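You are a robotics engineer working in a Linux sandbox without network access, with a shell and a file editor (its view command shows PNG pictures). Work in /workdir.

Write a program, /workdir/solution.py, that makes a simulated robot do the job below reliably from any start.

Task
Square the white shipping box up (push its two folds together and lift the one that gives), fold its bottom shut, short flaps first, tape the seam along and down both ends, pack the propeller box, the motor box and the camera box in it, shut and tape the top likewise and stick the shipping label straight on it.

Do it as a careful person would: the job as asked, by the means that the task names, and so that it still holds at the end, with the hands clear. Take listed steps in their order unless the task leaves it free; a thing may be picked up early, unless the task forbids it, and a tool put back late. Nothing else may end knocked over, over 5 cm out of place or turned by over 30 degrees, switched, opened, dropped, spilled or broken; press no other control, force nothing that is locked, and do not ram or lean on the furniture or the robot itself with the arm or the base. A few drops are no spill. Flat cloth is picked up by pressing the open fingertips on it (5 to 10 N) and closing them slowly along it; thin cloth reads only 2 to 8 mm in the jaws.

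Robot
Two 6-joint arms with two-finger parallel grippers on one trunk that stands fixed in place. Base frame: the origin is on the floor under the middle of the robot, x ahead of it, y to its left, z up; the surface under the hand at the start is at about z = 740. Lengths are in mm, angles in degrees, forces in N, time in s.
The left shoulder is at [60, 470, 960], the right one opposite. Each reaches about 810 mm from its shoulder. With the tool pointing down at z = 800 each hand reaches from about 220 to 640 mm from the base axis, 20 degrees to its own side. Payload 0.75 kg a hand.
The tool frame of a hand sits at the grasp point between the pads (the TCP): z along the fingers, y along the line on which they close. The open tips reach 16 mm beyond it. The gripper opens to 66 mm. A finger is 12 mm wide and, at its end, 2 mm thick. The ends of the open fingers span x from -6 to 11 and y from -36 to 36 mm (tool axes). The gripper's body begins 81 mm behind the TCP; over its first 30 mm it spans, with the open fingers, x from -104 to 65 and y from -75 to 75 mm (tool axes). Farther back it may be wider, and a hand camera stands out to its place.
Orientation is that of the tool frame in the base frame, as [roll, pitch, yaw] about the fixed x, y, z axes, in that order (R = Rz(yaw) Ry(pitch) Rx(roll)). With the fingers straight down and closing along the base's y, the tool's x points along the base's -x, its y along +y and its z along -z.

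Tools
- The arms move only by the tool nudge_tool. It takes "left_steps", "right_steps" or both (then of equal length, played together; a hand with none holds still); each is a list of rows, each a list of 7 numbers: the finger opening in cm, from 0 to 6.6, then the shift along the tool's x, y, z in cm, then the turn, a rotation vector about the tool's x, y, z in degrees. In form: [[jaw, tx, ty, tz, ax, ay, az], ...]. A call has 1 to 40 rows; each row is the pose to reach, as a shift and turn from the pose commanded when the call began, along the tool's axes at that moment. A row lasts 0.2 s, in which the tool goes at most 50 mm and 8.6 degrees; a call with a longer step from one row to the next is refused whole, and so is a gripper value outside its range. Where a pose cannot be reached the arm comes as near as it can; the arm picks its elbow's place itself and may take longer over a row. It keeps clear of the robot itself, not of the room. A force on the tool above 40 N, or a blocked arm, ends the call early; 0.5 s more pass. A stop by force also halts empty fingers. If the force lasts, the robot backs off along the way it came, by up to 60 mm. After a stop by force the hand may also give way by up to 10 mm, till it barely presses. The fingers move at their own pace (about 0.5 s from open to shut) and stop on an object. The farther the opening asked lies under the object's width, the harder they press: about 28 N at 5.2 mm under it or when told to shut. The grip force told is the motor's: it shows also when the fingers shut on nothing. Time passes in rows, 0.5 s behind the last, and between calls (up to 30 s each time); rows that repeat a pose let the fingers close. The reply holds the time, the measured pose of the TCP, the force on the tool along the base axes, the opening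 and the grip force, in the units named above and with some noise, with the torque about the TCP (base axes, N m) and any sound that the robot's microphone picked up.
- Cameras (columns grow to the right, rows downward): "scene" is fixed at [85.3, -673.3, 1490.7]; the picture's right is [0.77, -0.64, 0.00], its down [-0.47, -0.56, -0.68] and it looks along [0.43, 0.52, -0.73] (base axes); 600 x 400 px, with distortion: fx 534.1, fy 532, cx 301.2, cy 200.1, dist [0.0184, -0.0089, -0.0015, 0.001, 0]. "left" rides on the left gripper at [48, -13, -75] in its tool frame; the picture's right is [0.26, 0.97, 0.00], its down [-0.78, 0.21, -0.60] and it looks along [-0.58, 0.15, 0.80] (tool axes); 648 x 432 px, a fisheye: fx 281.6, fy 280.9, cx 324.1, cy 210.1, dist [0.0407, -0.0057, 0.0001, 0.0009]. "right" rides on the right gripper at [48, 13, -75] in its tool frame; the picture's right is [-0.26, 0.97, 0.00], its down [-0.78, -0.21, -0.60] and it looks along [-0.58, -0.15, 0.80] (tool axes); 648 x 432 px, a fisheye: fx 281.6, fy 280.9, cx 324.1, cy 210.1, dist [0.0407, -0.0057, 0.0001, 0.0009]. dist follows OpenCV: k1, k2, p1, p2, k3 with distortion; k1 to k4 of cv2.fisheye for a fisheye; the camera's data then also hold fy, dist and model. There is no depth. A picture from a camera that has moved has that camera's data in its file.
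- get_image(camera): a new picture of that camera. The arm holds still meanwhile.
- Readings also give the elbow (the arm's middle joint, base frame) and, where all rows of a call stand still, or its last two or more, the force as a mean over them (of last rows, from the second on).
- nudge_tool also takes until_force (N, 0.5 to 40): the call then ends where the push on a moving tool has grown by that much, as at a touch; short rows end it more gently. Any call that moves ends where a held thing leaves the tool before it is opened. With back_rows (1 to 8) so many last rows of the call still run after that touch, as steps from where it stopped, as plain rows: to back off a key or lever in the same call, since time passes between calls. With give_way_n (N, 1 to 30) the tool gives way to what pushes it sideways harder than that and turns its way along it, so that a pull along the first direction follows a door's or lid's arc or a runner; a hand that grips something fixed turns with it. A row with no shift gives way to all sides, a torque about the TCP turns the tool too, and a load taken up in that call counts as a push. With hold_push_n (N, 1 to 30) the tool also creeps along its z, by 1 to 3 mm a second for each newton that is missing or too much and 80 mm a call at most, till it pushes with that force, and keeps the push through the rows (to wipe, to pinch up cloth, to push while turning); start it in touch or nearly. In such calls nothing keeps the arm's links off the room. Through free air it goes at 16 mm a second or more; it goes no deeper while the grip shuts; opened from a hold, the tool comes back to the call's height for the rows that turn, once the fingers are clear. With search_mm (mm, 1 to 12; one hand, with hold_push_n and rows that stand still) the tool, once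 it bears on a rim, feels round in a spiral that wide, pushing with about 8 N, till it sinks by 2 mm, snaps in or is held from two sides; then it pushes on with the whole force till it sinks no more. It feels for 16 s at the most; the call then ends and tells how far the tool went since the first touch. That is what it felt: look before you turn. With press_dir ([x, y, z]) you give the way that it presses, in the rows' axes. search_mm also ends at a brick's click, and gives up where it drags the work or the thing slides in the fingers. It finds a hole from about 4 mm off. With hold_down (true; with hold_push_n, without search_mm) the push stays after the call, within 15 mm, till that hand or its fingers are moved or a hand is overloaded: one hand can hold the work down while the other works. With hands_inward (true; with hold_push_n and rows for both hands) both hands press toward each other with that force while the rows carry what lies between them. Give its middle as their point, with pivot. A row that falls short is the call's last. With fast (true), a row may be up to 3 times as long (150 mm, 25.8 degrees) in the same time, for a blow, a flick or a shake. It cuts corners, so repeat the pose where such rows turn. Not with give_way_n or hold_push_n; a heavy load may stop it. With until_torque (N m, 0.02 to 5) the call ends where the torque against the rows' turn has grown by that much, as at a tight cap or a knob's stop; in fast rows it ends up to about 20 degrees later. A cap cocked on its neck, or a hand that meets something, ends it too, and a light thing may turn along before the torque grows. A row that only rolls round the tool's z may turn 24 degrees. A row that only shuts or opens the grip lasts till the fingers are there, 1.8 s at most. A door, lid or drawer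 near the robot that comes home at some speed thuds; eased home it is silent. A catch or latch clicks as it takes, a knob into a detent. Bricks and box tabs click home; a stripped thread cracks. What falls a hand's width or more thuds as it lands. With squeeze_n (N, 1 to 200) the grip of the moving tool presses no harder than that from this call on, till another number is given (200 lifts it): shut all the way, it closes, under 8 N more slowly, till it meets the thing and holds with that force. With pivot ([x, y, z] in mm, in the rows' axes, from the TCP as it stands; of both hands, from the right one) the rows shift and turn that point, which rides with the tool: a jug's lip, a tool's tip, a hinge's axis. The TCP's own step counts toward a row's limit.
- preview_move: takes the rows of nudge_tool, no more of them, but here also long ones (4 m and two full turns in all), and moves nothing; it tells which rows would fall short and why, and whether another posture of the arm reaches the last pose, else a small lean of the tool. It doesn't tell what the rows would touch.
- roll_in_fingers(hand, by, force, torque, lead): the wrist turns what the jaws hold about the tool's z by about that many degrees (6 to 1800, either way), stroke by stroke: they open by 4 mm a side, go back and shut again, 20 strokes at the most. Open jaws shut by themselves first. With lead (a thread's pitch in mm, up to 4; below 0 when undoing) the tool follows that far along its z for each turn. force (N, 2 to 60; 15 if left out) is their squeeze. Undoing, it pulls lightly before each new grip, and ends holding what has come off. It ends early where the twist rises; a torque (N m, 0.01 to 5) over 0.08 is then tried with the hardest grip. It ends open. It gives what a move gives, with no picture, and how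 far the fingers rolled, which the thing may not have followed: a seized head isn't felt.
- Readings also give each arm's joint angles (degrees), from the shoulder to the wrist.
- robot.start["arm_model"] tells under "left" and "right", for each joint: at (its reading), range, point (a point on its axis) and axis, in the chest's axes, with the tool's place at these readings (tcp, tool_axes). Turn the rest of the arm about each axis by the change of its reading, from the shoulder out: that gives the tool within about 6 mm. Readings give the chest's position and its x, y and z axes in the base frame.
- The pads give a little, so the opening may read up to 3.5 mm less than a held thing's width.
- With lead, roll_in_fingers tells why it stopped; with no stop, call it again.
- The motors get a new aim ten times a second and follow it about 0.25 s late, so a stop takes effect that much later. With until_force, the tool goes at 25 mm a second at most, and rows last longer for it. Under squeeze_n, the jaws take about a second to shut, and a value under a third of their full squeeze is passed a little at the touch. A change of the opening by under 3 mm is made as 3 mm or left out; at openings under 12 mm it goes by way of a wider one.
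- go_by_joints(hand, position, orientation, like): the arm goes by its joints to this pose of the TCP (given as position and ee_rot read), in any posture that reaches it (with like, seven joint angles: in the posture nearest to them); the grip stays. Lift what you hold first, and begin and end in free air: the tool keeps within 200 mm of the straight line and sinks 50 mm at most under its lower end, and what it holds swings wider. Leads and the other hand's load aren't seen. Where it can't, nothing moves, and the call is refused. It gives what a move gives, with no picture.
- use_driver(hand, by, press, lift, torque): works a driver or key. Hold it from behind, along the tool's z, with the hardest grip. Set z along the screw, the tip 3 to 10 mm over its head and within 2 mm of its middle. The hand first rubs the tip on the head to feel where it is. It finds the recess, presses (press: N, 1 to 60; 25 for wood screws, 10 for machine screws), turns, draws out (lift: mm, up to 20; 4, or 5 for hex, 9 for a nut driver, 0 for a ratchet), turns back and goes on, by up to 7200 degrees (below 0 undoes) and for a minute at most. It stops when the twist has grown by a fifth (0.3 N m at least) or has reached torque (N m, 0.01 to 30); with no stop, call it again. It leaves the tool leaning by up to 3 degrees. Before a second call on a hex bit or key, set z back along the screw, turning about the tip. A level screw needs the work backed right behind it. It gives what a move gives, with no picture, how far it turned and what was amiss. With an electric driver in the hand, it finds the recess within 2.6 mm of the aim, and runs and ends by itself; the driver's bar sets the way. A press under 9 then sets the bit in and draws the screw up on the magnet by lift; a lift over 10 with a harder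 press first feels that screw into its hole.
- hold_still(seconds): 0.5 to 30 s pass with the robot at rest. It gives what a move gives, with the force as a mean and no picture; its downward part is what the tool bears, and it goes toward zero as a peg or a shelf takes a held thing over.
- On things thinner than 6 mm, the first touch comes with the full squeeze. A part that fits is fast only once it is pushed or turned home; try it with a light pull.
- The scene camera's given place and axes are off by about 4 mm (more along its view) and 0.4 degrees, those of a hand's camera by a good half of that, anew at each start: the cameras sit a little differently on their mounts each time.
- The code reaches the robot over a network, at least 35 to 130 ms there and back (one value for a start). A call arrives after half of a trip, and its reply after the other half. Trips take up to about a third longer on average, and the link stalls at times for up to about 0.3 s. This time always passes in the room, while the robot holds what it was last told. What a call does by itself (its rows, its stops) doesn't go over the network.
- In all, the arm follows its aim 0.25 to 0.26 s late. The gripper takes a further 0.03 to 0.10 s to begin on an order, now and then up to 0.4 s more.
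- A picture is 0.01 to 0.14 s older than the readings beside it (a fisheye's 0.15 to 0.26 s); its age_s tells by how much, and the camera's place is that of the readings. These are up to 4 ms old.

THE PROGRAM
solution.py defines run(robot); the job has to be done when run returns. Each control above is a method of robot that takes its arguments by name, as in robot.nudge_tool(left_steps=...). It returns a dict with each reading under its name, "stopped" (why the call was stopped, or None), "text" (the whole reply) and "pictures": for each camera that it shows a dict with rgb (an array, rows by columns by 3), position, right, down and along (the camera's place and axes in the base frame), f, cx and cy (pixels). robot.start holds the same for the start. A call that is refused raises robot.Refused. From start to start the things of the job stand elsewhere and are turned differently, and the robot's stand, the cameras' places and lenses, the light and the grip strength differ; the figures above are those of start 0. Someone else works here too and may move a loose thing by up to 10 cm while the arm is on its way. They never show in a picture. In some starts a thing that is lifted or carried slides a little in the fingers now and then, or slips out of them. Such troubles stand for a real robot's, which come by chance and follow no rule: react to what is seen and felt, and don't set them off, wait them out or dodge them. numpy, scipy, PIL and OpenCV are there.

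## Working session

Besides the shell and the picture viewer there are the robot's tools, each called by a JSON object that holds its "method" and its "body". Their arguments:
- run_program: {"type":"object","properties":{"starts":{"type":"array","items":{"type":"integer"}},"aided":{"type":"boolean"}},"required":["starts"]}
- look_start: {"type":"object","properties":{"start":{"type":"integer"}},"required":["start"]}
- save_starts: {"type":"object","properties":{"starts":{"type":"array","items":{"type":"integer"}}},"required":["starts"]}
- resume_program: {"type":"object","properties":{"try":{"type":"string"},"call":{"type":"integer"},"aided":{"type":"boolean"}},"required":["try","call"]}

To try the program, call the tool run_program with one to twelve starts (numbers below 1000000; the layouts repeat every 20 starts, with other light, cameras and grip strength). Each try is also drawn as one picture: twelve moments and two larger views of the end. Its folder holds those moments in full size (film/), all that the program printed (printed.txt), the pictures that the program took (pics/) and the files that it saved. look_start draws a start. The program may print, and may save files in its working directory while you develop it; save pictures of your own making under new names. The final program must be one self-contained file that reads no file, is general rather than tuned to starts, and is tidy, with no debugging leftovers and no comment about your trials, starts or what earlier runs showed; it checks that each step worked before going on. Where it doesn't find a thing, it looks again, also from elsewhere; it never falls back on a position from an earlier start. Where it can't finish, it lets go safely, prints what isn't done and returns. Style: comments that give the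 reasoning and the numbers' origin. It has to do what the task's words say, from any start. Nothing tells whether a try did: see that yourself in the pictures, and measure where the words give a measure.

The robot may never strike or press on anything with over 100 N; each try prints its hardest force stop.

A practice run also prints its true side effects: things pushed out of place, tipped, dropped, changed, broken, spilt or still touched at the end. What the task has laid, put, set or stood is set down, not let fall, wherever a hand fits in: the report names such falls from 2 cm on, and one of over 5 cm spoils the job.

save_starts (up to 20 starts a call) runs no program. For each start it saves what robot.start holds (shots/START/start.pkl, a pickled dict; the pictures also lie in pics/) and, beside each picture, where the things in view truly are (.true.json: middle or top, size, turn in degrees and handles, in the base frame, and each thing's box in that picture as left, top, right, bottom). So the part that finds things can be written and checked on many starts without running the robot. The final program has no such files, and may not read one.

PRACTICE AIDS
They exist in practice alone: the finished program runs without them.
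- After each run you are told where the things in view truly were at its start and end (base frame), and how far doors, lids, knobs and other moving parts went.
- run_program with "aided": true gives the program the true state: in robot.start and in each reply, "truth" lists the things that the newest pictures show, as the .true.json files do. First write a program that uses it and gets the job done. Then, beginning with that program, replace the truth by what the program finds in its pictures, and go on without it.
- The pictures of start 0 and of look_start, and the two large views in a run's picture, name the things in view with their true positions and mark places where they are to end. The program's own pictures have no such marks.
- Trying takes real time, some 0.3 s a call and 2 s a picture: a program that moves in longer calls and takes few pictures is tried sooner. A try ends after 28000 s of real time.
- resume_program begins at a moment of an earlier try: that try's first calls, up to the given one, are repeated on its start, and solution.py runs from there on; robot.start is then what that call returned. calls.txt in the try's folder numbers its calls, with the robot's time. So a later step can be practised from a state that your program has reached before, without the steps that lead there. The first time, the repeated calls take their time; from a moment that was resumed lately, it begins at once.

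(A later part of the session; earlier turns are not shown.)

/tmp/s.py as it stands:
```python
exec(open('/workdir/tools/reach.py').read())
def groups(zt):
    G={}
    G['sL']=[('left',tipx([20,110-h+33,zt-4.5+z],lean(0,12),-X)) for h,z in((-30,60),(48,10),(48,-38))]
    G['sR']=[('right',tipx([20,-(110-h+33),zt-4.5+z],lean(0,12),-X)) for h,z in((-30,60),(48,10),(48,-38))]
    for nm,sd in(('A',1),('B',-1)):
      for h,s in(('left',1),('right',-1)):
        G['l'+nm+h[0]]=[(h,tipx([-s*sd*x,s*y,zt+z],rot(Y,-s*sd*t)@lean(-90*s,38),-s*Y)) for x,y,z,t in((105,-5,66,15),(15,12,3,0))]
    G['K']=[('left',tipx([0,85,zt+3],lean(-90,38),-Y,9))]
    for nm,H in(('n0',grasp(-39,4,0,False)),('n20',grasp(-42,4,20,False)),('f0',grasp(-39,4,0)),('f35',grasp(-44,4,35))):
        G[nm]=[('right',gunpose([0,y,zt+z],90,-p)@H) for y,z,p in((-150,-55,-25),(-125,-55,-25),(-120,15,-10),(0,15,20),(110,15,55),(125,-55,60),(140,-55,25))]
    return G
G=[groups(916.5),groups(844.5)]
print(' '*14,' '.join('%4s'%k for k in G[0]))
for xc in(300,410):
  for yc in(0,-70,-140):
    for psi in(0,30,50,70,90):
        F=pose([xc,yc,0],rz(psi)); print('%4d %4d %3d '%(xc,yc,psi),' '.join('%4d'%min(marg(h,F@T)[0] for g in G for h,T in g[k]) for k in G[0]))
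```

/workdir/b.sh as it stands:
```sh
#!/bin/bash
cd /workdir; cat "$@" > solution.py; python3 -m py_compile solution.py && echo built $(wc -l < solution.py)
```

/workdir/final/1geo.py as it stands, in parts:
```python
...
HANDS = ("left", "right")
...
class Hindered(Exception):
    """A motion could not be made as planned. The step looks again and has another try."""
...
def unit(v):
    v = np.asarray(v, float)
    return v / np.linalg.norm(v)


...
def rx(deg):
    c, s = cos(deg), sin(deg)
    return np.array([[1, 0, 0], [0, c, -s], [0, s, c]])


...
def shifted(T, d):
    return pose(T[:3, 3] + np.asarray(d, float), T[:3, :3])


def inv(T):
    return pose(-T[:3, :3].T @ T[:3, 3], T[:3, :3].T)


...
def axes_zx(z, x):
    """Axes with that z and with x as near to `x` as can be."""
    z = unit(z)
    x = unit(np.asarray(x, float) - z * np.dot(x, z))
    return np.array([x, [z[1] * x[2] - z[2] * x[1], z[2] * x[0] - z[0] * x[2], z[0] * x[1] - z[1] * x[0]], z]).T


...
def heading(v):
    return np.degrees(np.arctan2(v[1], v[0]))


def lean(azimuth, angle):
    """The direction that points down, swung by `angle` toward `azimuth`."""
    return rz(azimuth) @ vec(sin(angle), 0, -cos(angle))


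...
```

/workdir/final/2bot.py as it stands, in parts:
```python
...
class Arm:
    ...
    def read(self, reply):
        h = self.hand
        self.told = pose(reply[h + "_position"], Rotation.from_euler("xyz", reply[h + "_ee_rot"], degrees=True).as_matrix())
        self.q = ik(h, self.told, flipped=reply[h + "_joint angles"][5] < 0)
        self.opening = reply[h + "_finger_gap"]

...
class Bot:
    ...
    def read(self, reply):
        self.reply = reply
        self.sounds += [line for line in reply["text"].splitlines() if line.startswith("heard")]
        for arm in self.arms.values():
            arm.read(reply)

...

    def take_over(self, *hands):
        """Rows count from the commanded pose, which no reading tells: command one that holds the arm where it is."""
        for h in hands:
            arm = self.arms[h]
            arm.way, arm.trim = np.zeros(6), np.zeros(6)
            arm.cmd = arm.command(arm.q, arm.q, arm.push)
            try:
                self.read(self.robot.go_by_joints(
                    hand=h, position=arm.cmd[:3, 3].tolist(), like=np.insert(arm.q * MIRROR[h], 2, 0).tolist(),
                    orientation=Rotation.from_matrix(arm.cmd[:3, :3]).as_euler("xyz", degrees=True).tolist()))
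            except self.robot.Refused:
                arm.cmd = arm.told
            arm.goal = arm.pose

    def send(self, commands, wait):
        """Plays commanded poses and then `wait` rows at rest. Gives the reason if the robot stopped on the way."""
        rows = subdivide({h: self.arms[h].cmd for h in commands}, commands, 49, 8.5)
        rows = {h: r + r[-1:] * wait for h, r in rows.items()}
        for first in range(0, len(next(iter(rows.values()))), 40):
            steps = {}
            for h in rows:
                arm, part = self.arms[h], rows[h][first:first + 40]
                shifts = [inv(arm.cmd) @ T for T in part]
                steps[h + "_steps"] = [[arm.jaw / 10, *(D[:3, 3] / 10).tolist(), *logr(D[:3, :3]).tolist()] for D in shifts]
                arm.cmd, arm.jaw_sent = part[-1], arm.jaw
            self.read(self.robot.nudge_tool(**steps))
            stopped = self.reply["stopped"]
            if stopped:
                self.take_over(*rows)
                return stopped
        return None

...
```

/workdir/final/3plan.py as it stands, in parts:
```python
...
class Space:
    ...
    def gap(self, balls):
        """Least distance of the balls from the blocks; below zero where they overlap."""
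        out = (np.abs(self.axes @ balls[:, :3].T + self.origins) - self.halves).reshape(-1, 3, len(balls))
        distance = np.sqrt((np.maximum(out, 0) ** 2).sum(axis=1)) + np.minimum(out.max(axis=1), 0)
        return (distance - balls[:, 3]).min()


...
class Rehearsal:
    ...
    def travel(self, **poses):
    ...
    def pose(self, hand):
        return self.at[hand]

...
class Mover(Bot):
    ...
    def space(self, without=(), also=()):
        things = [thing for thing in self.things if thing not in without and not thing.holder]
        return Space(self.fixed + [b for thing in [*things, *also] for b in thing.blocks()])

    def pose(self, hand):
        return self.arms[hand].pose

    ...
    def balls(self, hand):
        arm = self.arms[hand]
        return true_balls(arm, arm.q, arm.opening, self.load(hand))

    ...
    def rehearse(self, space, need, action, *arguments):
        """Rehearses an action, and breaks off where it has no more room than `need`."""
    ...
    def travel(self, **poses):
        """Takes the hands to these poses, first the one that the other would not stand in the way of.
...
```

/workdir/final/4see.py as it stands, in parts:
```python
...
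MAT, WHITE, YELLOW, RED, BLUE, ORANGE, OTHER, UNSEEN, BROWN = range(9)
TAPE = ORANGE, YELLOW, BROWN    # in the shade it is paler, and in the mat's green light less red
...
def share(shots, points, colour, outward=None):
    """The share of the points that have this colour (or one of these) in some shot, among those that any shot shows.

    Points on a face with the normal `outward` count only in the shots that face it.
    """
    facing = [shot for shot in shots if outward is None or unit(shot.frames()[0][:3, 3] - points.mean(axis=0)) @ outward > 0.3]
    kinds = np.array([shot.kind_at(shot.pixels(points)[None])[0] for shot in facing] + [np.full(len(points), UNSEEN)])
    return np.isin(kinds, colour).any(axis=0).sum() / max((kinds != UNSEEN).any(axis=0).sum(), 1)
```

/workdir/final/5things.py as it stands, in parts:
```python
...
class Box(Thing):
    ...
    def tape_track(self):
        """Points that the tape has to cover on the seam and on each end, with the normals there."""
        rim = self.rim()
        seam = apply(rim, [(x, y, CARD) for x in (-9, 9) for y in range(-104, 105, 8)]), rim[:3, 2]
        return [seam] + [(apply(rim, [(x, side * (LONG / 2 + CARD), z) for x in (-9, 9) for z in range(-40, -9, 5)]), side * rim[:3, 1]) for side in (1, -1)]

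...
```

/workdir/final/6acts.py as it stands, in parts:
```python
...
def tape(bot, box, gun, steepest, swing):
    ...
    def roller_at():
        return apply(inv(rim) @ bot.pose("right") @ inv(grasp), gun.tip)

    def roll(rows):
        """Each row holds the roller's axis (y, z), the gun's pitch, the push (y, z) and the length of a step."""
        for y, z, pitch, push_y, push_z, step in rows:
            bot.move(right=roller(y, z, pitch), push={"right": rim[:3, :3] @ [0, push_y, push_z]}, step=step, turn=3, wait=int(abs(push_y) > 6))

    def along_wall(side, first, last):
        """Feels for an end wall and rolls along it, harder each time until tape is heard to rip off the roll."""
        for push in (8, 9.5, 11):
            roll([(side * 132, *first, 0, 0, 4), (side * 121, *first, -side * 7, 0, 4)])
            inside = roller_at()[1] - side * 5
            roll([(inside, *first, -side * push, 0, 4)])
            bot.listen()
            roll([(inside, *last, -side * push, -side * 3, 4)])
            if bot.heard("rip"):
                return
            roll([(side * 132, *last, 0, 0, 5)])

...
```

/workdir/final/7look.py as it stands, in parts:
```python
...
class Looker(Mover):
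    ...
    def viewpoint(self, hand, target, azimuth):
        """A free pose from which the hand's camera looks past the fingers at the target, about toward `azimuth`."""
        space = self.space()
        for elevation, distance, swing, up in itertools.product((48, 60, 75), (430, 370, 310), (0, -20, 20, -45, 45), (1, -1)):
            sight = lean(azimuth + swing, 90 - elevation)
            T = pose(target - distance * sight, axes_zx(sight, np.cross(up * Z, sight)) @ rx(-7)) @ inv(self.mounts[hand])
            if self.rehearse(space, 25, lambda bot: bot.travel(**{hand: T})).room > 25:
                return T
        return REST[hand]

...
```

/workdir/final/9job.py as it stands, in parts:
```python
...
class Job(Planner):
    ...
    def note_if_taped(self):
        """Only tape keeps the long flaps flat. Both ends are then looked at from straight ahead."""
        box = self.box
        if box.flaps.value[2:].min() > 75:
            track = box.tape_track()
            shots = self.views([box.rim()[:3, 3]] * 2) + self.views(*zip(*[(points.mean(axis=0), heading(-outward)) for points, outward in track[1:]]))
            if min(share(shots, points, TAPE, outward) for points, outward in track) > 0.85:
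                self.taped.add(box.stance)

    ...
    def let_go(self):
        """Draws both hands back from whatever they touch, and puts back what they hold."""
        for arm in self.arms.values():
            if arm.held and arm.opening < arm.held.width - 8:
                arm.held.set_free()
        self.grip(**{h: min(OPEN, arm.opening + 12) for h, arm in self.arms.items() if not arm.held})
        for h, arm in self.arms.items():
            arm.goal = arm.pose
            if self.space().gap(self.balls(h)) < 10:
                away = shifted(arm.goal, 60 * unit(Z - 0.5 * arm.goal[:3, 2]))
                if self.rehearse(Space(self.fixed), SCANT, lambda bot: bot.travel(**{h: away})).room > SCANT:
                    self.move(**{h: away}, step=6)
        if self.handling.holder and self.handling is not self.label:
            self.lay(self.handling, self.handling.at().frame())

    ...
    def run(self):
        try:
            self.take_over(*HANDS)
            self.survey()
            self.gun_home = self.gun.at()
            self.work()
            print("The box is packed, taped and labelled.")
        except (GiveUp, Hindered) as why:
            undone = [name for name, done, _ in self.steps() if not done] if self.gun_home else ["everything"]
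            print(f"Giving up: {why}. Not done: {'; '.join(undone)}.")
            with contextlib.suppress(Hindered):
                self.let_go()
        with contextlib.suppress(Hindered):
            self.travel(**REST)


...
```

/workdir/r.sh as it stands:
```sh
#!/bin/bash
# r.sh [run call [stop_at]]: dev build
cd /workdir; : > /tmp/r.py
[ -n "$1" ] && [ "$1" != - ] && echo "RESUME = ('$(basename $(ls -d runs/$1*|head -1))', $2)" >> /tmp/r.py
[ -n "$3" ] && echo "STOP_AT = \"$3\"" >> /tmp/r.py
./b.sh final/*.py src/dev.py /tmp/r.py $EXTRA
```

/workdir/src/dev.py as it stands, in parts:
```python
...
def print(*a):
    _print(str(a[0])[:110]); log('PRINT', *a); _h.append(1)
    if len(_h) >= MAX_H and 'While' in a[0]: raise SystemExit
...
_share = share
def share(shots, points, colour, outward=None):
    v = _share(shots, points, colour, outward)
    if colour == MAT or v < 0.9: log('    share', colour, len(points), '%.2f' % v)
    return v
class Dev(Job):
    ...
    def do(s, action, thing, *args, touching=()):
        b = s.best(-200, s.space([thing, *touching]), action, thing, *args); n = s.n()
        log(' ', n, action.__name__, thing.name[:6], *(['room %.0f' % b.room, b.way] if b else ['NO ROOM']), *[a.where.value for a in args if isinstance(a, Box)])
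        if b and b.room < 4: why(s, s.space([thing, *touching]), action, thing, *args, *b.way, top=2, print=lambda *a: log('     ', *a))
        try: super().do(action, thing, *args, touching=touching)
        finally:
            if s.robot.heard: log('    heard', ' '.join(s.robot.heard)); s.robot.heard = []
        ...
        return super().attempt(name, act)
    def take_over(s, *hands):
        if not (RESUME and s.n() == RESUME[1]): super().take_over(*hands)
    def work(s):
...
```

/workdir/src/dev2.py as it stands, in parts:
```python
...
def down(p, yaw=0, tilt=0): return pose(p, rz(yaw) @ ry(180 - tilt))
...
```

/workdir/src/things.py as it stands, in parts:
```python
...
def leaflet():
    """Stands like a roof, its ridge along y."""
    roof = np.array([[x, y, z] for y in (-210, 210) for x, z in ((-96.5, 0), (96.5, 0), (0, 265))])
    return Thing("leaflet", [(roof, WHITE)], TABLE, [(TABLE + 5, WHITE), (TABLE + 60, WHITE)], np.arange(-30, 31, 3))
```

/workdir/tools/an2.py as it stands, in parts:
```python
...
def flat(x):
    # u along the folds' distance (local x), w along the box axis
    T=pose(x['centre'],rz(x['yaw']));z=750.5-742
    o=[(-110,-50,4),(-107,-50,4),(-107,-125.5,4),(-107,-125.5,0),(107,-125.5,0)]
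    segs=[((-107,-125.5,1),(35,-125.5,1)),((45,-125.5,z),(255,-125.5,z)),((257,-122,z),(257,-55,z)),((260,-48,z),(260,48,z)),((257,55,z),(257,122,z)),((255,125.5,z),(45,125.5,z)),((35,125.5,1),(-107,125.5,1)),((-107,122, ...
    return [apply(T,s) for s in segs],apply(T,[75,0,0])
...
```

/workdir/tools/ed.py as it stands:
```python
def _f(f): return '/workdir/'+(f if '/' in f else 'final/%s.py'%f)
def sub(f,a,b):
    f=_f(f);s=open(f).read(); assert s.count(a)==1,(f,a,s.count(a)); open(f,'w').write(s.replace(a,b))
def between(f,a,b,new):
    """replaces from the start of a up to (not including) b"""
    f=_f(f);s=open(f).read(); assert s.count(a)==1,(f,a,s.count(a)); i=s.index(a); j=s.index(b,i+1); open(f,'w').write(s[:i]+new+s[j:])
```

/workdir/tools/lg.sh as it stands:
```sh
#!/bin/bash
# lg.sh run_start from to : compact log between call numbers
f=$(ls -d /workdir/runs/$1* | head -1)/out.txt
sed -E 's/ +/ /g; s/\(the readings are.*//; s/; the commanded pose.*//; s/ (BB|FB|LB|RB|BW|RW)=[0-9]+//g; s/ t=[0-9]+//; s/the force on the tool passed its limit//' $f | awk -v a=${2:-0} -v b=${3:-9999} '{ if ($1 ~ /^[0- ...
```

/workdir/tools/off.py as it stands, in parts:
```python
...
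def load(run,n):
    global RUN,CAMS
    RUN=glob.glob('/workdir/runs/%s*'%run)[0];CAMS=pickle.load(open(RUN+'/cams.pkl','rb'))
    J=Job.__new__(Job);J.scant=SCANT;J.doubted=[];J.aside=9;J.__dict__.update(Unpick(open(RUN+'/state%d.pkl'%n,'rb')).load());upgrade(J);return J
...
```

View /workdir/runs/143_start59/film.png

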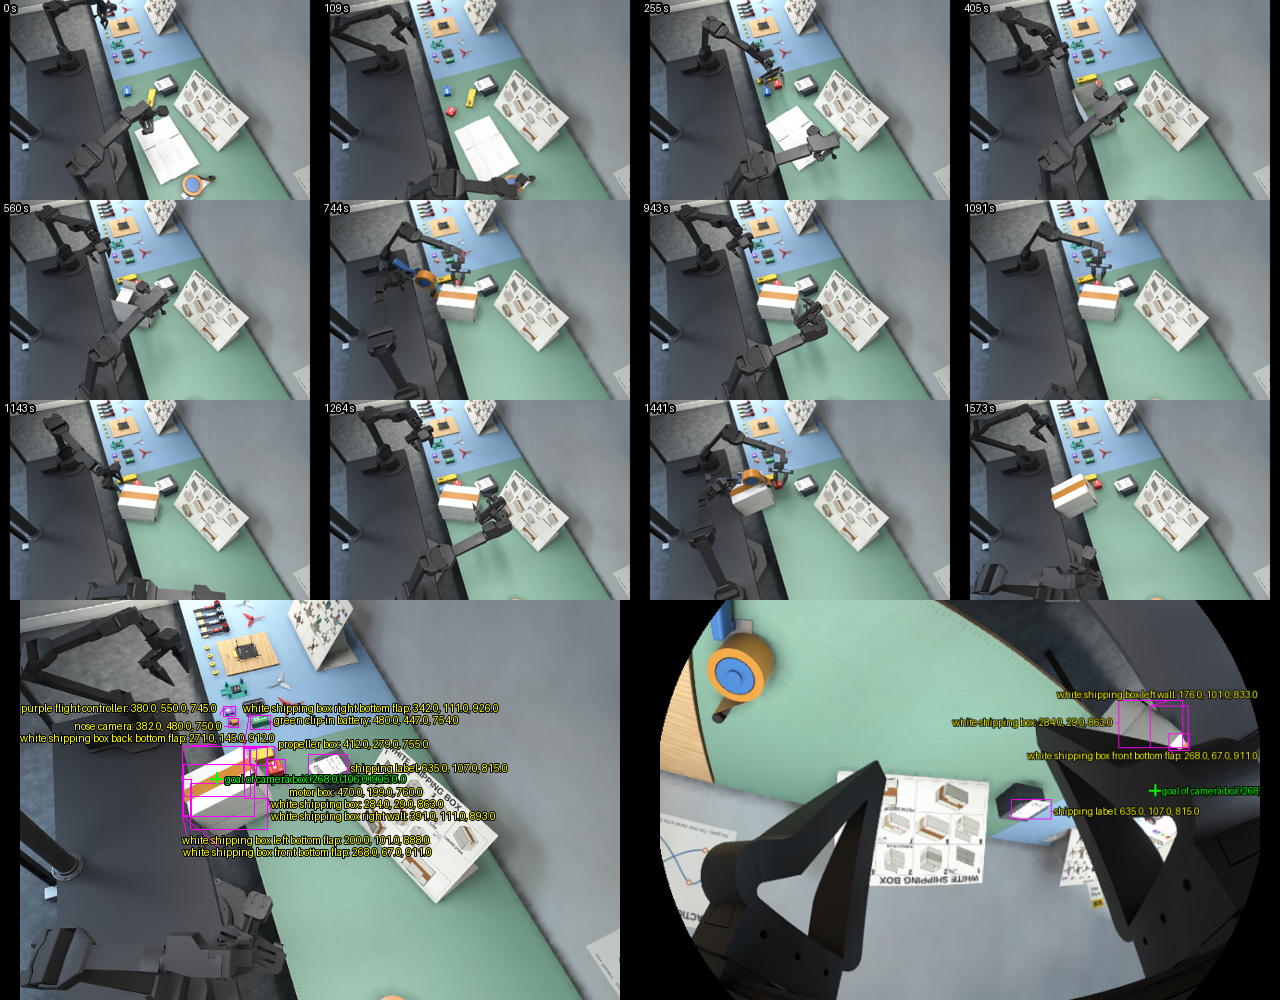

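```bash
cd /workdir; cat src/watch_tape.py; for s in 56 57 58; do W=150 tools/lg.sh 143_start$s | grep -v "^ [0-9]* look\|share\|STEP\|heard\| pick\| put\|held thing left" | awk '!($2=="hold" && /met 0.[6-9]/) && !($4=="room" && $5>=12 && $2!="shove")'; done; W=150 tools/lg.sh 143_start56 280 400 | grep -v share | head -30
```

```text
_do, _move = Dev.do, Dev.move
def do_(s, action, thing, *a, **k):
    s.watching = action.__name__ == 'tape'
    try: _do(s, action, thing, *a, **k)
    finally: s.watching = False
def move_(s, **k):
    r = _move(s, **k)
    if getattr(s, 'watching', False) and 'right' in k:
        a = s.arms['right']; B = inv(s.box.rim()); at = lambda T: apply(B @ T @ s.gun.in_hand, s.gun.tip)
        extra = ''
        if at(a.goal)[1] < PIC_Y:
            shot = s.shoot('right'); g = copy.copy(s.gun); g.slip = Unknown([6, 1.5, 6, 6, 8, 6], s.__dict__.get('last_slip', np.zeros(6))); fit([shot], [g], reaches=WIDE); s.last_slip = g.slip.value.copy()
            D = GUN_GRASP @ nudged(g.slip.value) @ g.in_hand
            extra = 'true %s slid %s rot %s' % (apply(B @ g.frame(), g.tip)[1:], (apply(D, GUN_GRASP[:3, 3]) - GUN_GRASP[:3, 3])[::2], logr(D[:3, :3])[1:])
        log('    w', s.n(), 'goal', at(a.goal).round()[1:], 'at', at(a.pose)[1:], 'gap %.1f %.0fN'%(s.reply['right_finger_gap'],s.reply['right_grip_force']), s.robot.heard, extra); s.robot.heard = []
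    return r
PIC_Y = -100
Dev.do, Dev.move = do_, move_
 survey 0.80 0.86 0.85 0.73 0.63 0.77 [ 266.5 -130.8 5.6 2.1] [-1.2 -0. -0.3 4.8 1.5 4.4] [-0.9 -0.4 -0.6 3. 1.8 -2.2]
 62 hold tape gun [ 364.9 -601.6 825.1] 6.4 met 0.53 | off [-1.1 2.4 0.1] yaw 6.0 tilt 24 moved [ 2.2 0. -2.3] [ 0. -25.2 0. ]
 64 hold tape gun [ 477.3 -699. 843.7] 0.4 met 0.37 | off [-0.7 3. 13.7] yaw 0.0 tilt 21 moved [0. 0. 0.] [0. 0. 0.]
PRINT While trying to tape the bottom: the tape gun has left the fingers.
 tape ###########+... ##########+.... ##################################### facing 0.67 -0.47
 627 tape shippi room 8 (66, 25)
 tape ############### ############### ##################################### facing 0.67 -0.47
 781 hold tape gun [ 486.6 -702.3 836.9] 2.9 met 0.59 | off [ 2.6 2.7 11.9] yaw 2.0 tilt 24 moved [-0.2 0. 5.5] [ 0. -18.3 0. ]
 783 hold tape gun [ 368.2 -600. 823.2] 6.1 met 0.54 | off [0.2 3. 1.2] yaw 6.0 tilt 23 moved [ 3.4 0. -7.6] [ 0. -21. 0.]
PRINT The box is packed, taped and labelled.
END 798 cpu=117
 survey 0.92 0.92 0.81 0.82 0.73 0.78 [ 421.7 -122.4 -3.9 2.5] [ 0.2 -0.3 -0. -1.3 -0.4 1.9] [-0.9 -0.3 -0.2 2. 1.1 -1.5]
PRINT While trying to open the flat box: the propeller box seems to have been moved.
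 tape ############... ###########.... ##################################### facing 0.67 -0.47
 373 flip shippi room 11 (50, -30)
 609 tape shippi room 11 (66, 25)
 tape +############## ############### ##################################### facing 0.67 -0.47
 680 peel label room 10 ()
PRINT The box is packed, taped and labelled.
END 767 cpu=78
 survey 0.91 0.82 0.85 0.73 0.75 0.81 [ 327.8 -226.2 -17.5 2.2] [ 0.6 -0.2 -0.5 -0.5 2.6 -1.3] [ 0.2 -0.2 -0.1 -0.1 -0.6 -2. ]
 145 slide shippi room 10 ((0, 40, -30, 0), (45, 0, 1)) [ 367.7 -140. 10.3 2.2]
 163 open_up shippi room 9 ()
 tape ###########.... ###########.... ##################################### facing 0.68 -0.35
 tape +############## ############### ##################################### facing 0.67 -0.48
 708 shove shippi room 17 (90, 65, -30) [ 362.2 -188.6 47.6 91.9]
PRINT The box is packed, taped and labelled.
END 846 cpu=94
 284 look tape gun [ 482.9 -701.5 769. ] 0.7 met 0.70 | off [0.9 2.5 0. ] yaw -1.0 tilt 0
STEP 284 tape the bottom cpu=59
 284 pick tape g room 19 ()
 299 tape shippi room 20 (66, 0)
 heard 321:rip 323:rip 324:snap 326:rip 327:rip, rip 330:rip 331:rip 335:rip, rip, rip, rip 338:rip 344:rip 346:rip 350:snap
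 351 put tape g room 30 ()
 352 hold tape gun [ 258.9 14.1 1167.7] -33.3 met 0.81 | off [-1.1 0.1 1.7] yaw -35.0 tilt 89 moved [-4.4 0. -4.7] [ 0. -1.4 0. ]
 368 look on flaps [383.5 -54.4 60.4 87.3] fl [90. 90. 90. 89.] met 0.75 | off [-1.4 4.7 -0.5] yaw -30.0 tilt 90 LW=87
 tape ###########+... ##########+.... ##################################### facing 0.67 -0.47
STEP 378 turn the box over cpu=63
 378 flip shippi room 26 (50, -30)
```

```bash
cd /workdir; cat > /tmp/y.py <<'E'
PIC_Y = 200
_ts = Dev.lay
def _lay(s, *a): raise SystemExit
Dev.lay = _lay
E
EXTRA="src/watch_tape.py /tmp/y.py" ./r.sh 143_start59 703; W=200 tools/lg.sh 143_start56 225 300 | grep -v share | head -30
```

```text
built 2584
 call 227 STOP stopped in row 3 (right hand): the held thing left the tool
 237 look on flaps [383.7 -53.3 60.3 87.8] fl [86. 86. -1. -4.] met 0.78 | off [-1.7 3.5 -0.5] yaw -30.0 tilt 90 LW=88
STEP 237 fold the bottom's long flaps cpu=57
 237 fold shippi room 39 ((35, 35),)
 255 look on flaps [382.6 -54.3 60.5 87.4] fl [86. 86. 47. 44.] met 0.76 | off [-2.1 5.7 -0.5] yaw -30.0 tilt 90 LW=87
STEP 255 tape the bottom cpu=58
 255 pick tape g room 20 ()
 call 270 STOP stopped in row 6 (right hand): the held thing left the tool
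PRINT While trying to tape the bottom: the tape gun has left the fingers.
 279 look on flaps [382.2 -54.2 60.5 87.4] fl [86. 86. 47. 45.] met 0.75 | off [-2.5 5.8 -0.5] yaw -30.0 tilt 90 LW=87
 284 look tape gun [ 482.9 -701.5 769. ] 0.7 met 0.70 | off [0.9 2.5 0. ] yaw -1.0 tilt 0
STEP 284 tape the bottom cpu=59
 284 pick tape g room 19 ()
 299 tape shippi room 20 (66, 0)
 heard 321:rip 323:rip 324:snap 326:rip 327:rip, rip 330:rip 331:rip 335:rip, rip, rip, rip 338:rip 344:rip 346:rip 350:snap
```

{"method": "resume_program", "body": {"try": "143_start59", "call": 703, "aided": true}}

```text
start 59: the program ran to its end; ended at 1454 s after 132 calls; force stops 1, the hardest at 40 N; side effects: parcel left is still touched; parcel gun is still touched; picture: runs/144_start59/film.png
truly, at the start (base frame, mm): propeller box middle [526.0, 59.0, 755.0], turned 62.0 degrees; white shipping box inside top [444.0, -234.0, 818.0], turned -82.0 degrees; motor box middle [366.0, -2.0, 760.0], turned -138.0 degrees; camera box middle [384.0, 172.0, 757.0], turned 84.0 degrees; shipping label middle [635.0, 107.0, 815.0], turned -82.0 degrees; speed controller deck middle [425.0, 660.0, 752.0], turned -90.0 degrees; purple flight controller middle [380.0, 550.0, 745.0], turned -90.0 degrees; gold thumb nut middle [375.0, 781.0, 747.0], turned -90.0 degrees; top plate middle [483.0, 540.0, 747.0], turned -90.0 degrees; gold thumb nut middle [375.0, 837.0, 747.0], turned -90.0 degrees; nose camera middle [382.0, 480.0, 750.0], turned -90.0 degrees; white shipping box left bottom flap middle [399.0, -205.0, 748.0], turned to 0.0 degrees (shut 90.0, open 0.0); white shipping box front bottom flap middle [401.0, -240.0, 742.0], turned to 0.0 degrees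 (shut 90.0, open 0.0); white shipping box left wall middle [483.0, -193.0, 748.0], turned to 2.0 degrees (shut 90.0, open 0.0); white shipping box back bottom flap middle [422.0, -389.0, 751.0], turned to 0.0 degrees (shut 90.0, open 0.0); gold thumb nut middle [375.0, 893.0, 747.0], turned -90.0 degrees
truly, at the end (base frame, mm): white shipping box middle [284.0, 63.0, 863.0], turned 0.0 degrees; propeller box middle [411.0, 292.0, 755.0], turned -7.0 degrees; white shipping box inside top [272.0, 140.0, 906.0], turned 0.0 degrees; motor box middle [470.0, 199.0, 760.0], turned -90.0 degrees; camera box middle [357.0, 249.0, 757.0], turned -2.0 degrees; shipping label middle [635.0, 107.0, 815.0], turned -82.0 degrees; blue tape gun middle [314.0, 67.0, 1158.0], turned -4.0 degrees; white shipping box right wall middle [394.0, 141.0, 892.0], turned to 87.4 degrees (shut 90.0, open 0.0); white shipping box right bottom flap middle [346.0, 142.0, 926.0], turned to 91.7 degrees (shut 90.0, open 0.0); white shipping box front bottom flap middle [270.0, 101.0, 911.0], turned to 90.0 degrees (shut 90.0, open 0.0); white shipping box right top flap middle [416.0, 140.0, 810.0], turned to 0.2 degrees (shut 90.0, open 0.0); white shipping box back bottom flap middle [276.0, 178.0, 913.0], turned to 89.5 degrees (shut 90.0, open 0.0); white shipping box back wall middle [289.0, 216.0, 864.0], turned to 92.6 degrees (shut 90.0, open 0.0); white shipping box front top flap middle [307.0, 63.0, 777.0], turned to -0.4 degrees (shut 90.0, open 0.0); white shipping box left bottom flap middle [203.0, 138.0, 889.0], turned to 90.3 degrees (shut 90.0, open 0.0); label feeder middle [661.0, 111.0, 777.0], turned -82.0 degrees
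truly, parts that move: white shipping box left bottom flap turns from 90 (shut) to 0 (open) degrees: 0 at the start, -0.6 to 154 on the way, 90.3 at the end; white shipping box front bottom flap turns from 90 (shut) to 0 (open) degrees: 0 at the start, 0 to 90.3 on the way, 90 at the end; white shipping box left wall turns from 90 (shut) to 0 (open) degrees: 2 at the start, 2 to 132 on the way, 87.4 at the end; white shipping box back bottom flap turns from 90 (shut) to 0 (open) degrees: 0 at the start, -1.3 to 90.4 on the way, 89.5 at the end; white shipping box back wall turns from 90 (shut) to 0 (open) degrees: 178 at the start, 48 to 178 on the way, 92.6 at the end; white shipping box left top flap turns from 90 (shut) to 0 (open) degrees: 0 at the start, 0 to 0.9 on the way, 0.9 at the end; white shipping box front top flap turns from 90 (shut) to 0 (open) degrees: 0 at the start, -1.4 to 5.4 on the way, -0.4 at the end; white shipping box back top flap turns from 90 (shut) to 0 (open) degrees: 0 at the start, -1.6 to 1.8 on the way, 0.7 at the end
```

```bash
cd /workdir; W=170 tools/lg.sh 144_start59 | grep -v share | head -40
```

```text
STEP 703 tape the bottom cpu=1
 703 pick tape g room 16 ()
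 715 tape shippi room 19 (66, 0)
 w 731 goal [-150. -42.] at [-149.7 -42.8] gap 21.8 30N [] true [-154. -44.6] slid [ 0.4 -2.2] rot [0.7 1.4]
 call 732 STOP stopped in row 5 (right hand):  at 40 N 
 w 735 goal [-132. -42.] at [-132. -42.] gap 21.8 30N [] true [-136.1 -43.7] slid [ 0.3 -2.1] rot [0.6 1.4]
 w 737 goal [-121. -42.] at [-112.7 -41.3] gap 21.8 30N ['736:rip'] true [-122.2 -45.1] slid [ 0.5 -2.2] rot [0.8 3.1]
 w 739 goal [-108. -42.] at [-89.9 -41.6] gap 21.8 30N [] true [-99.5 -45.7] slid [ 0.7 -2.5] rot [0.8 3.1]
 w 741 goal [-108. -0.] at [-81.4 8.9] gap 21.8 30N [] true [-89.3 5.7] slid [ 0.9 -2.6] rot [0.6 2.5]
 w 743 goal [-132. -0.] at [-128.8 -2.2] gap 21.8 30N [] true [-136.6 -5.2] slid [ 0.9 -2.5] rot [0.8 2.5]
 w 745 goal [-132. -42.] at [-132.2 -43.8] gap 21.8 30N [] true [-139.7 -47.4] slid [ 1. -2.6] rot [0.7 2.4]
 w 747 goal [-121. -42.] at [-101. -40.6] gap 21.8 30N [] true [-108.7 -44.6] slid [ 1.1 -2.9] rot [0.8 2.5]
 w 749 goal [-96. -42.] at [-76.3 -40.5] gap 21.8 30N [] true [-87. -46.1] slid [ 1.8 -3.3] rot [2.3 3.6]
 w 751 goal [-96. 0.] at [-65.8 8.6] gap 21.8 30N [] true [-73.9 5.1] slid [ 1.2 -2.8] rot [0.7 2.6]
 w 753 goal [-132. 0.] at [-129.2 -2.5] gap 21.8 30N [] true [-136.8 -5.3] slid [ 0.9 -2.5] rot [0.7 2.4]
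 w 755 goal [-132. -42.] at [-131.4 -43.6] gap 21.8 30N [] true [-138.7 -47.1] slid [ 1. -2.7] rot [0.7 2.4]
 w 757 goal [-121. -42.] at [-101.2 -41. ] gap 21.8 30N [] true [-108.4 -44.6] slid [ 1. -2.7] rot [0.9 2.3]
 w 759 goal [-96. -42.] at [-69.2 -40.3] gap 21.8 31N [] true [-76.3 -44.1] slid [ 1.1 -2.9] rot [0.7 2.3]
 w 761 goal [-96. 0.] at [-62.6 11.1] gap 21.8 30N [] true [-69.4 8.3] slid [ 0.8 -2.6] rot [0.8 2. ]
 w 763 goal [-132. 0.] at [-129.9 -2. ] gap 21.8 30N [] true [-136.5 -4.4] slid [ 0.7 -2.4] rot [0.7 2. ]
 w 765 goal [-120. 16.] at [-104. 16.3] gap 21.8 30N [] true [-110.9 15.2] slid [ 0.9 -2.6] rot [0.6 1.9]
 w 767 goal [-110. 16.] at [-103.5 10.5] gap 21.8 30N [] true [-109.8 10.3] slid [ 0.8 -2.5] rot [0.6 1.7]
 w 769 goal [-105. 12.] at [-92.8 -6.9] gap 21.8 30N [] true [-99.3 -7. ] slid [ 1. -2.7] rot [0.7 1.7]
 w 771 goal [-62. 12.] at [-65. -5.] gap 21.8 30N [] true [-71. -4.6] slid [ 0.9 -2.7] rot [0.6 1.5]
 w 776 goal [85. 11.] at [73.3 2.7] gap 22.1 30N ['775:snap'] true [60.3 6.4] slid [ 1.9 -1.9] rot [7.8 3.9]
 w 778 goal [104. 8.] at [81.3 11. ] gap 22.8 30N [] true [68.3 26.4] slid [ 2.4 -2.1] rot [10. 5.5]
 w 780 goal [108. 8.] at [81.7 11.3] gap 22.8 30N [] true [68. 27.1] slid [ 2.6 -2.2] rot [10.1 5.7]
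 w 782 goal [112. 8.] at [83.2 12.5] gap 23.0 30N [] true [68.9 29. ] slid [ 2.6 -2.3] rot [10.1 5.9]
 w 784 goal [116. 8.] at [85.5 14.5] gap 23.1 30N [] true [70.3 31.8] slid [ 2.7 -2.1] rot [9.9 6.4]
 w 786 goal [120. 8.] at [87.6 16.5] gap 23.1 30N [] true [71.8 34.6] slid [ 2.7 -1.9] rot [9.6 6.8]
 w 788 goal [124. 8.] at [89.1 17.1] gap 23.5 30N [] true [72.6 36. ] slid [ 2.6 -1.7] rot [9.3 7.2]
 w 790 goal [128. 8.] at [91.3 19.1] gap 23.6 30N [] true [74.3 38.9] slid [ 2.7 -1.7] rot [9.1 7.6]
 w 792 goal [132. 8.] at [94.1 21.6] gap 24.0 30N [] true [75.4 43.1] slid [ 3. -1.8] rot [8.8 8.5]
 w 794 goal [136. 8.] at [96.9 23.2] gap 24.1 30N [] true [76.9 46.3] slid [ 3.3 -1.9] rot [8.5 9.2]
 w 796 goal [140. 8.] at [100.6 24.1] gap 25.0 30N [] true [77.8 50.7] slid [ 3.8 -2.1] rot [ 8.1 10.7]
 w 798 goal [132. -2.] at [97.8 25.9] gap 24.7 30N [] true [80.2 57.7] slid [ 4. -1.8] rot [ 6.9 11.4]
 w 800 goal [121. -2.] at [89.6 18.1] gap 24.0 30N [] true [72.4 45.7] slid [ 4.1 -1.8] rot [ 7.6 10.2]
 w 802 goal [85. -2.] at [64. 3.2] gap 21.8 30N [] true [55. 11.5] slid [ 5.8 -1.7] rot [10.8 3.4]
 w 804 goal [ 85. -48.] at [ 54.9 -23.3] gap 23.0 30N [] true [43.1 -3.8] slid [ 6.1 -1.8] rot [13.2 6.2]
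 w 806 goal [132. -48.] at [ 64.3 -22. ] gap 23.3 30N [] true [48.4 0.2] slid [ 6.5 -1.9] rot [12.9 7.6]
```

```bash
cd /workdir; cat > /tmp/e.py <<'E'
exec(open('/workdir/tools/ed.py').read())
sub('2bot','''                self.take_over(*rows)
''','''                self.take_over()
''')
sub('2bot','''    def take_over(self, *hands):
        """Rows count from the commanded pose, which no reading tells: command one that holds the arm where it is."""
        for h in hands:
            arm = self.arms[h]
''','''    def take_over(self):
        """Rows count from the commanded poses, which no reading tells and a stop resets: command ones that hold the arms."""
        for h, arm in self.arms.items():
''')
sub('9job','self.take_over(*HANDS)','self.take_over()')
sub('6acts','''            roll([(inside, *first, -side * push, 0, 4)])
''','''            roll([(inside, *first, -side * push, 0, 4)])
            if abs(roller_at()[1]) < 100:
                raise Hindered("the box gives way to the tape gun")
''')
sub('7look','''        space = self.space()
        for elevation, distance, swing, up in itertools.product((48, 60, 75), (430, 370, 310), (0, -20, 20, -45, 45), (1, -1)):''','''        space, stands = self.space(), [*itertools.product((48, 60), (430, 370, 310)), (48, 250), (60, 250), (60, 200), (75, 370), (75, 310)]
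        for (elevation, distance), swing, up in itertools.product(stands, (0, -20, 20, -45, 45), (1, -1)):''')
sub('9job','''        for h, arm in self.arms.items():
            arm.goal = arm.pose
            if self.space().gap(self.balls(h)) < 10:
                away = shifted(arm.goal, 60 * unit(Z - 0.5 * arm.goal[:3, 2]))
''','''        # The tape gun goes far enough for its tape to be cut, while the left hand still holds the box down.
        for h, arm in reversed(self.arms.items()):
            arm.goal = arm.pose
            if self.space().gap(self.balls(h)) < 10:
                away = shifted(arm.goal, (130 if arm.held is self.gun else 60) * unit(Z - 0.5 * arm.goal[:3, 2]))
''')
E
python3 /tmp/e.py; sed -i 's/def take_over(s, \*hands):/def take_over(s):/; s/super().take_over(\*hands)/super().take_over()/' src/dev.py; grep -n "take_over" tools/*.py | head -5; cat > /tmp/g.py <<'E'
exec(open('/workdir/tools/off.py').read())
for run,st in (('143_start59',458),('141_start53',722),('141_start52',883),('143_start58',708)):
    J=load(run,st); b=J.box
    for h,(pts,out) in zip(HANDS,b.tape_track()[1:]):
        t=pts.mean(axis=0); T=J.viewpoint(h,t,heading(-out)); C=T@J.mounts[h]; d=C[:3,3]-t
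        print(run,h,'dist %.0f facing %.2f'%(np.linalg.norm(d),unit(d)@out))
E
python3 /tmp/g.py
```

```text
tools/feas.py:17:    def take_over(p,*h): pass
143_start59 left dist 430 facing 0.67
143_start59 right dist 614 facing -0.11
141_start53 left dist 430 facing 0.67
141_start53 right dist 430 facing 0.47
141_start52 left dist 430 facing 0.67
141_start52 right dist 370 facing 0.47
143_start58 left dist 430 facing 0.67
143_start58 right dist 430 facing 0.47
```

```bash
cd /workdir; cat > /tmp/g.py <<'E'
exec(open('/workdir/tools/off.py').read())
J=load('143_start59',458); b=J.box; pts,out=b.tape_track()[2]; t=pts.mean(axis=0); print(t,out,J.leaflet.where.value); sp=J.space()
for el in (30,48,60):
  for dist in (370,310,250,200):
    row=[]
    for sw in (-60,-45,-20,0,20):
        rs=[]
        for up in (1,-1):
            sight=lean(heading(-out)+sw,90-el); T=pose(t-dist*sight,axes_zx(sight,np.cross(up*Z,sight))@rx(-7))@inv(J.mounts['right'])
            rs.append(round(J.rehearse(sp,-999,lambda bot:bot.travel(right=T)).room))
        row.append(rs)
    print(el,dist,row)
E
python3 /tmp/g.py
```

```text
[527.  -49.5 891. ] [ 0.9 -0.5 -0. ] [ 811.6 -204.9   17.7]
30 370 [[51, 80], [-29, -12], [-159, -178], [-250, -291], [-321, -380]]
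30 310 [[57, 88], [-13, 10], [-127, -146], [-207, -251], [-271, -333]]
30 250 [[55, 76], [-2, 18], [-99, -118], [-167, -213], [-223, -288]]
30 200 [[39, 31], [2, 15], [-78, -98], [-136, -184], [-183, -252]]
48 370 [[-15, 74], [-64, -18], [-149, -165], [-211, -265], [-261, -343]]
48 310 [[-5, 87], [-46, 1], [-118, -134], [-171, -228], [-215, -301]]
48 250 [[0, 90], [-33, 16], [-91, -108], [-134, -193], [-170, -261]]
48 200 [[0, 44], [-26, 23], [-72, -89], [-106, -167], [-135, -229]]
60 370 [[-66, 38], [-94, -36], [-144, -157], [-182, -242], [-214, -309]]
60 310 [[-51, 56], [-73, -13], [-114, -127], [-145, -207], [-171, -271]]
60 250 [[-41, 68], [-57, 4], [-87, -101], [-110, -176], [-130, -235]]
60 200 [[-37, 55], [-48, 14], [-69, -83], [-85, -152], [-98, -207]]
```

```bash
cd /workdir; cat > /tmp/e.py <<'E'
exec(open('/workdir/tools/ed.py').read())
sub('7look','''        space, stands = self.space(), [*itertools.product((48, 60), (430, 370, 310)), (48, 250), (60, 250), (60, 200), (75, 370), (75, 310)]
        for (elevation, distance), swing, up in itertools.product(stands, (0, -20, 20, -45, 45), (1, -1)):''','''        space, plain = self.space(), (0, -20, 20, -45, 45)
        stands = [(elevation, *rest) for elevation, swings in ((48, plain), (60, plain), (40, (-60, 60)), (75, plain))
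                  for rest in itertools.product((430, 370, 310), swings, (1, -1))]
        for elevation, distance, swing, up in stands:''')
sub('4see','''def share(shots, points, colour, outward=None):''','''def share(shots, points, colour, outward=None, unseen=0):''')
sub('4see','''    return np.isin(kinds, colour).any(axis=0).sum() / max((kinds != UNSEEN).any(axis=0).sum(), 1)''','''    seen = (kinds != UNSEEN).any(axis=0).sum()
    return np.isin(kinds, colour).any(axis=0).sum() / seen if seen else unseen''')
sub('9job','''        """Only tape keeps the long flaps flat. Both ends are then looked at from straight ahead."""''','''        """Only tape keeps the long flaps flat. Both ends are then looked at; if one cannot be, the tape's sound has to do."""''')
sub('9job','share(shots, points, TAPE, outward) for','share(shots, points, TAPE, outward, unseen=1) for')
E
python3 /tmp/e.py; sed -i 's/^def share(shots, points, colour, outward=None):/def share(shots, points, colour, outward=None, unseen=0):/; s/    v = _share(shots, points, colour, outward)$/    v = _share(shots, points, colour, outward, unseen)/' src/dev.py; EXTRA="" ./r.sh
```

```text
built 2564
```

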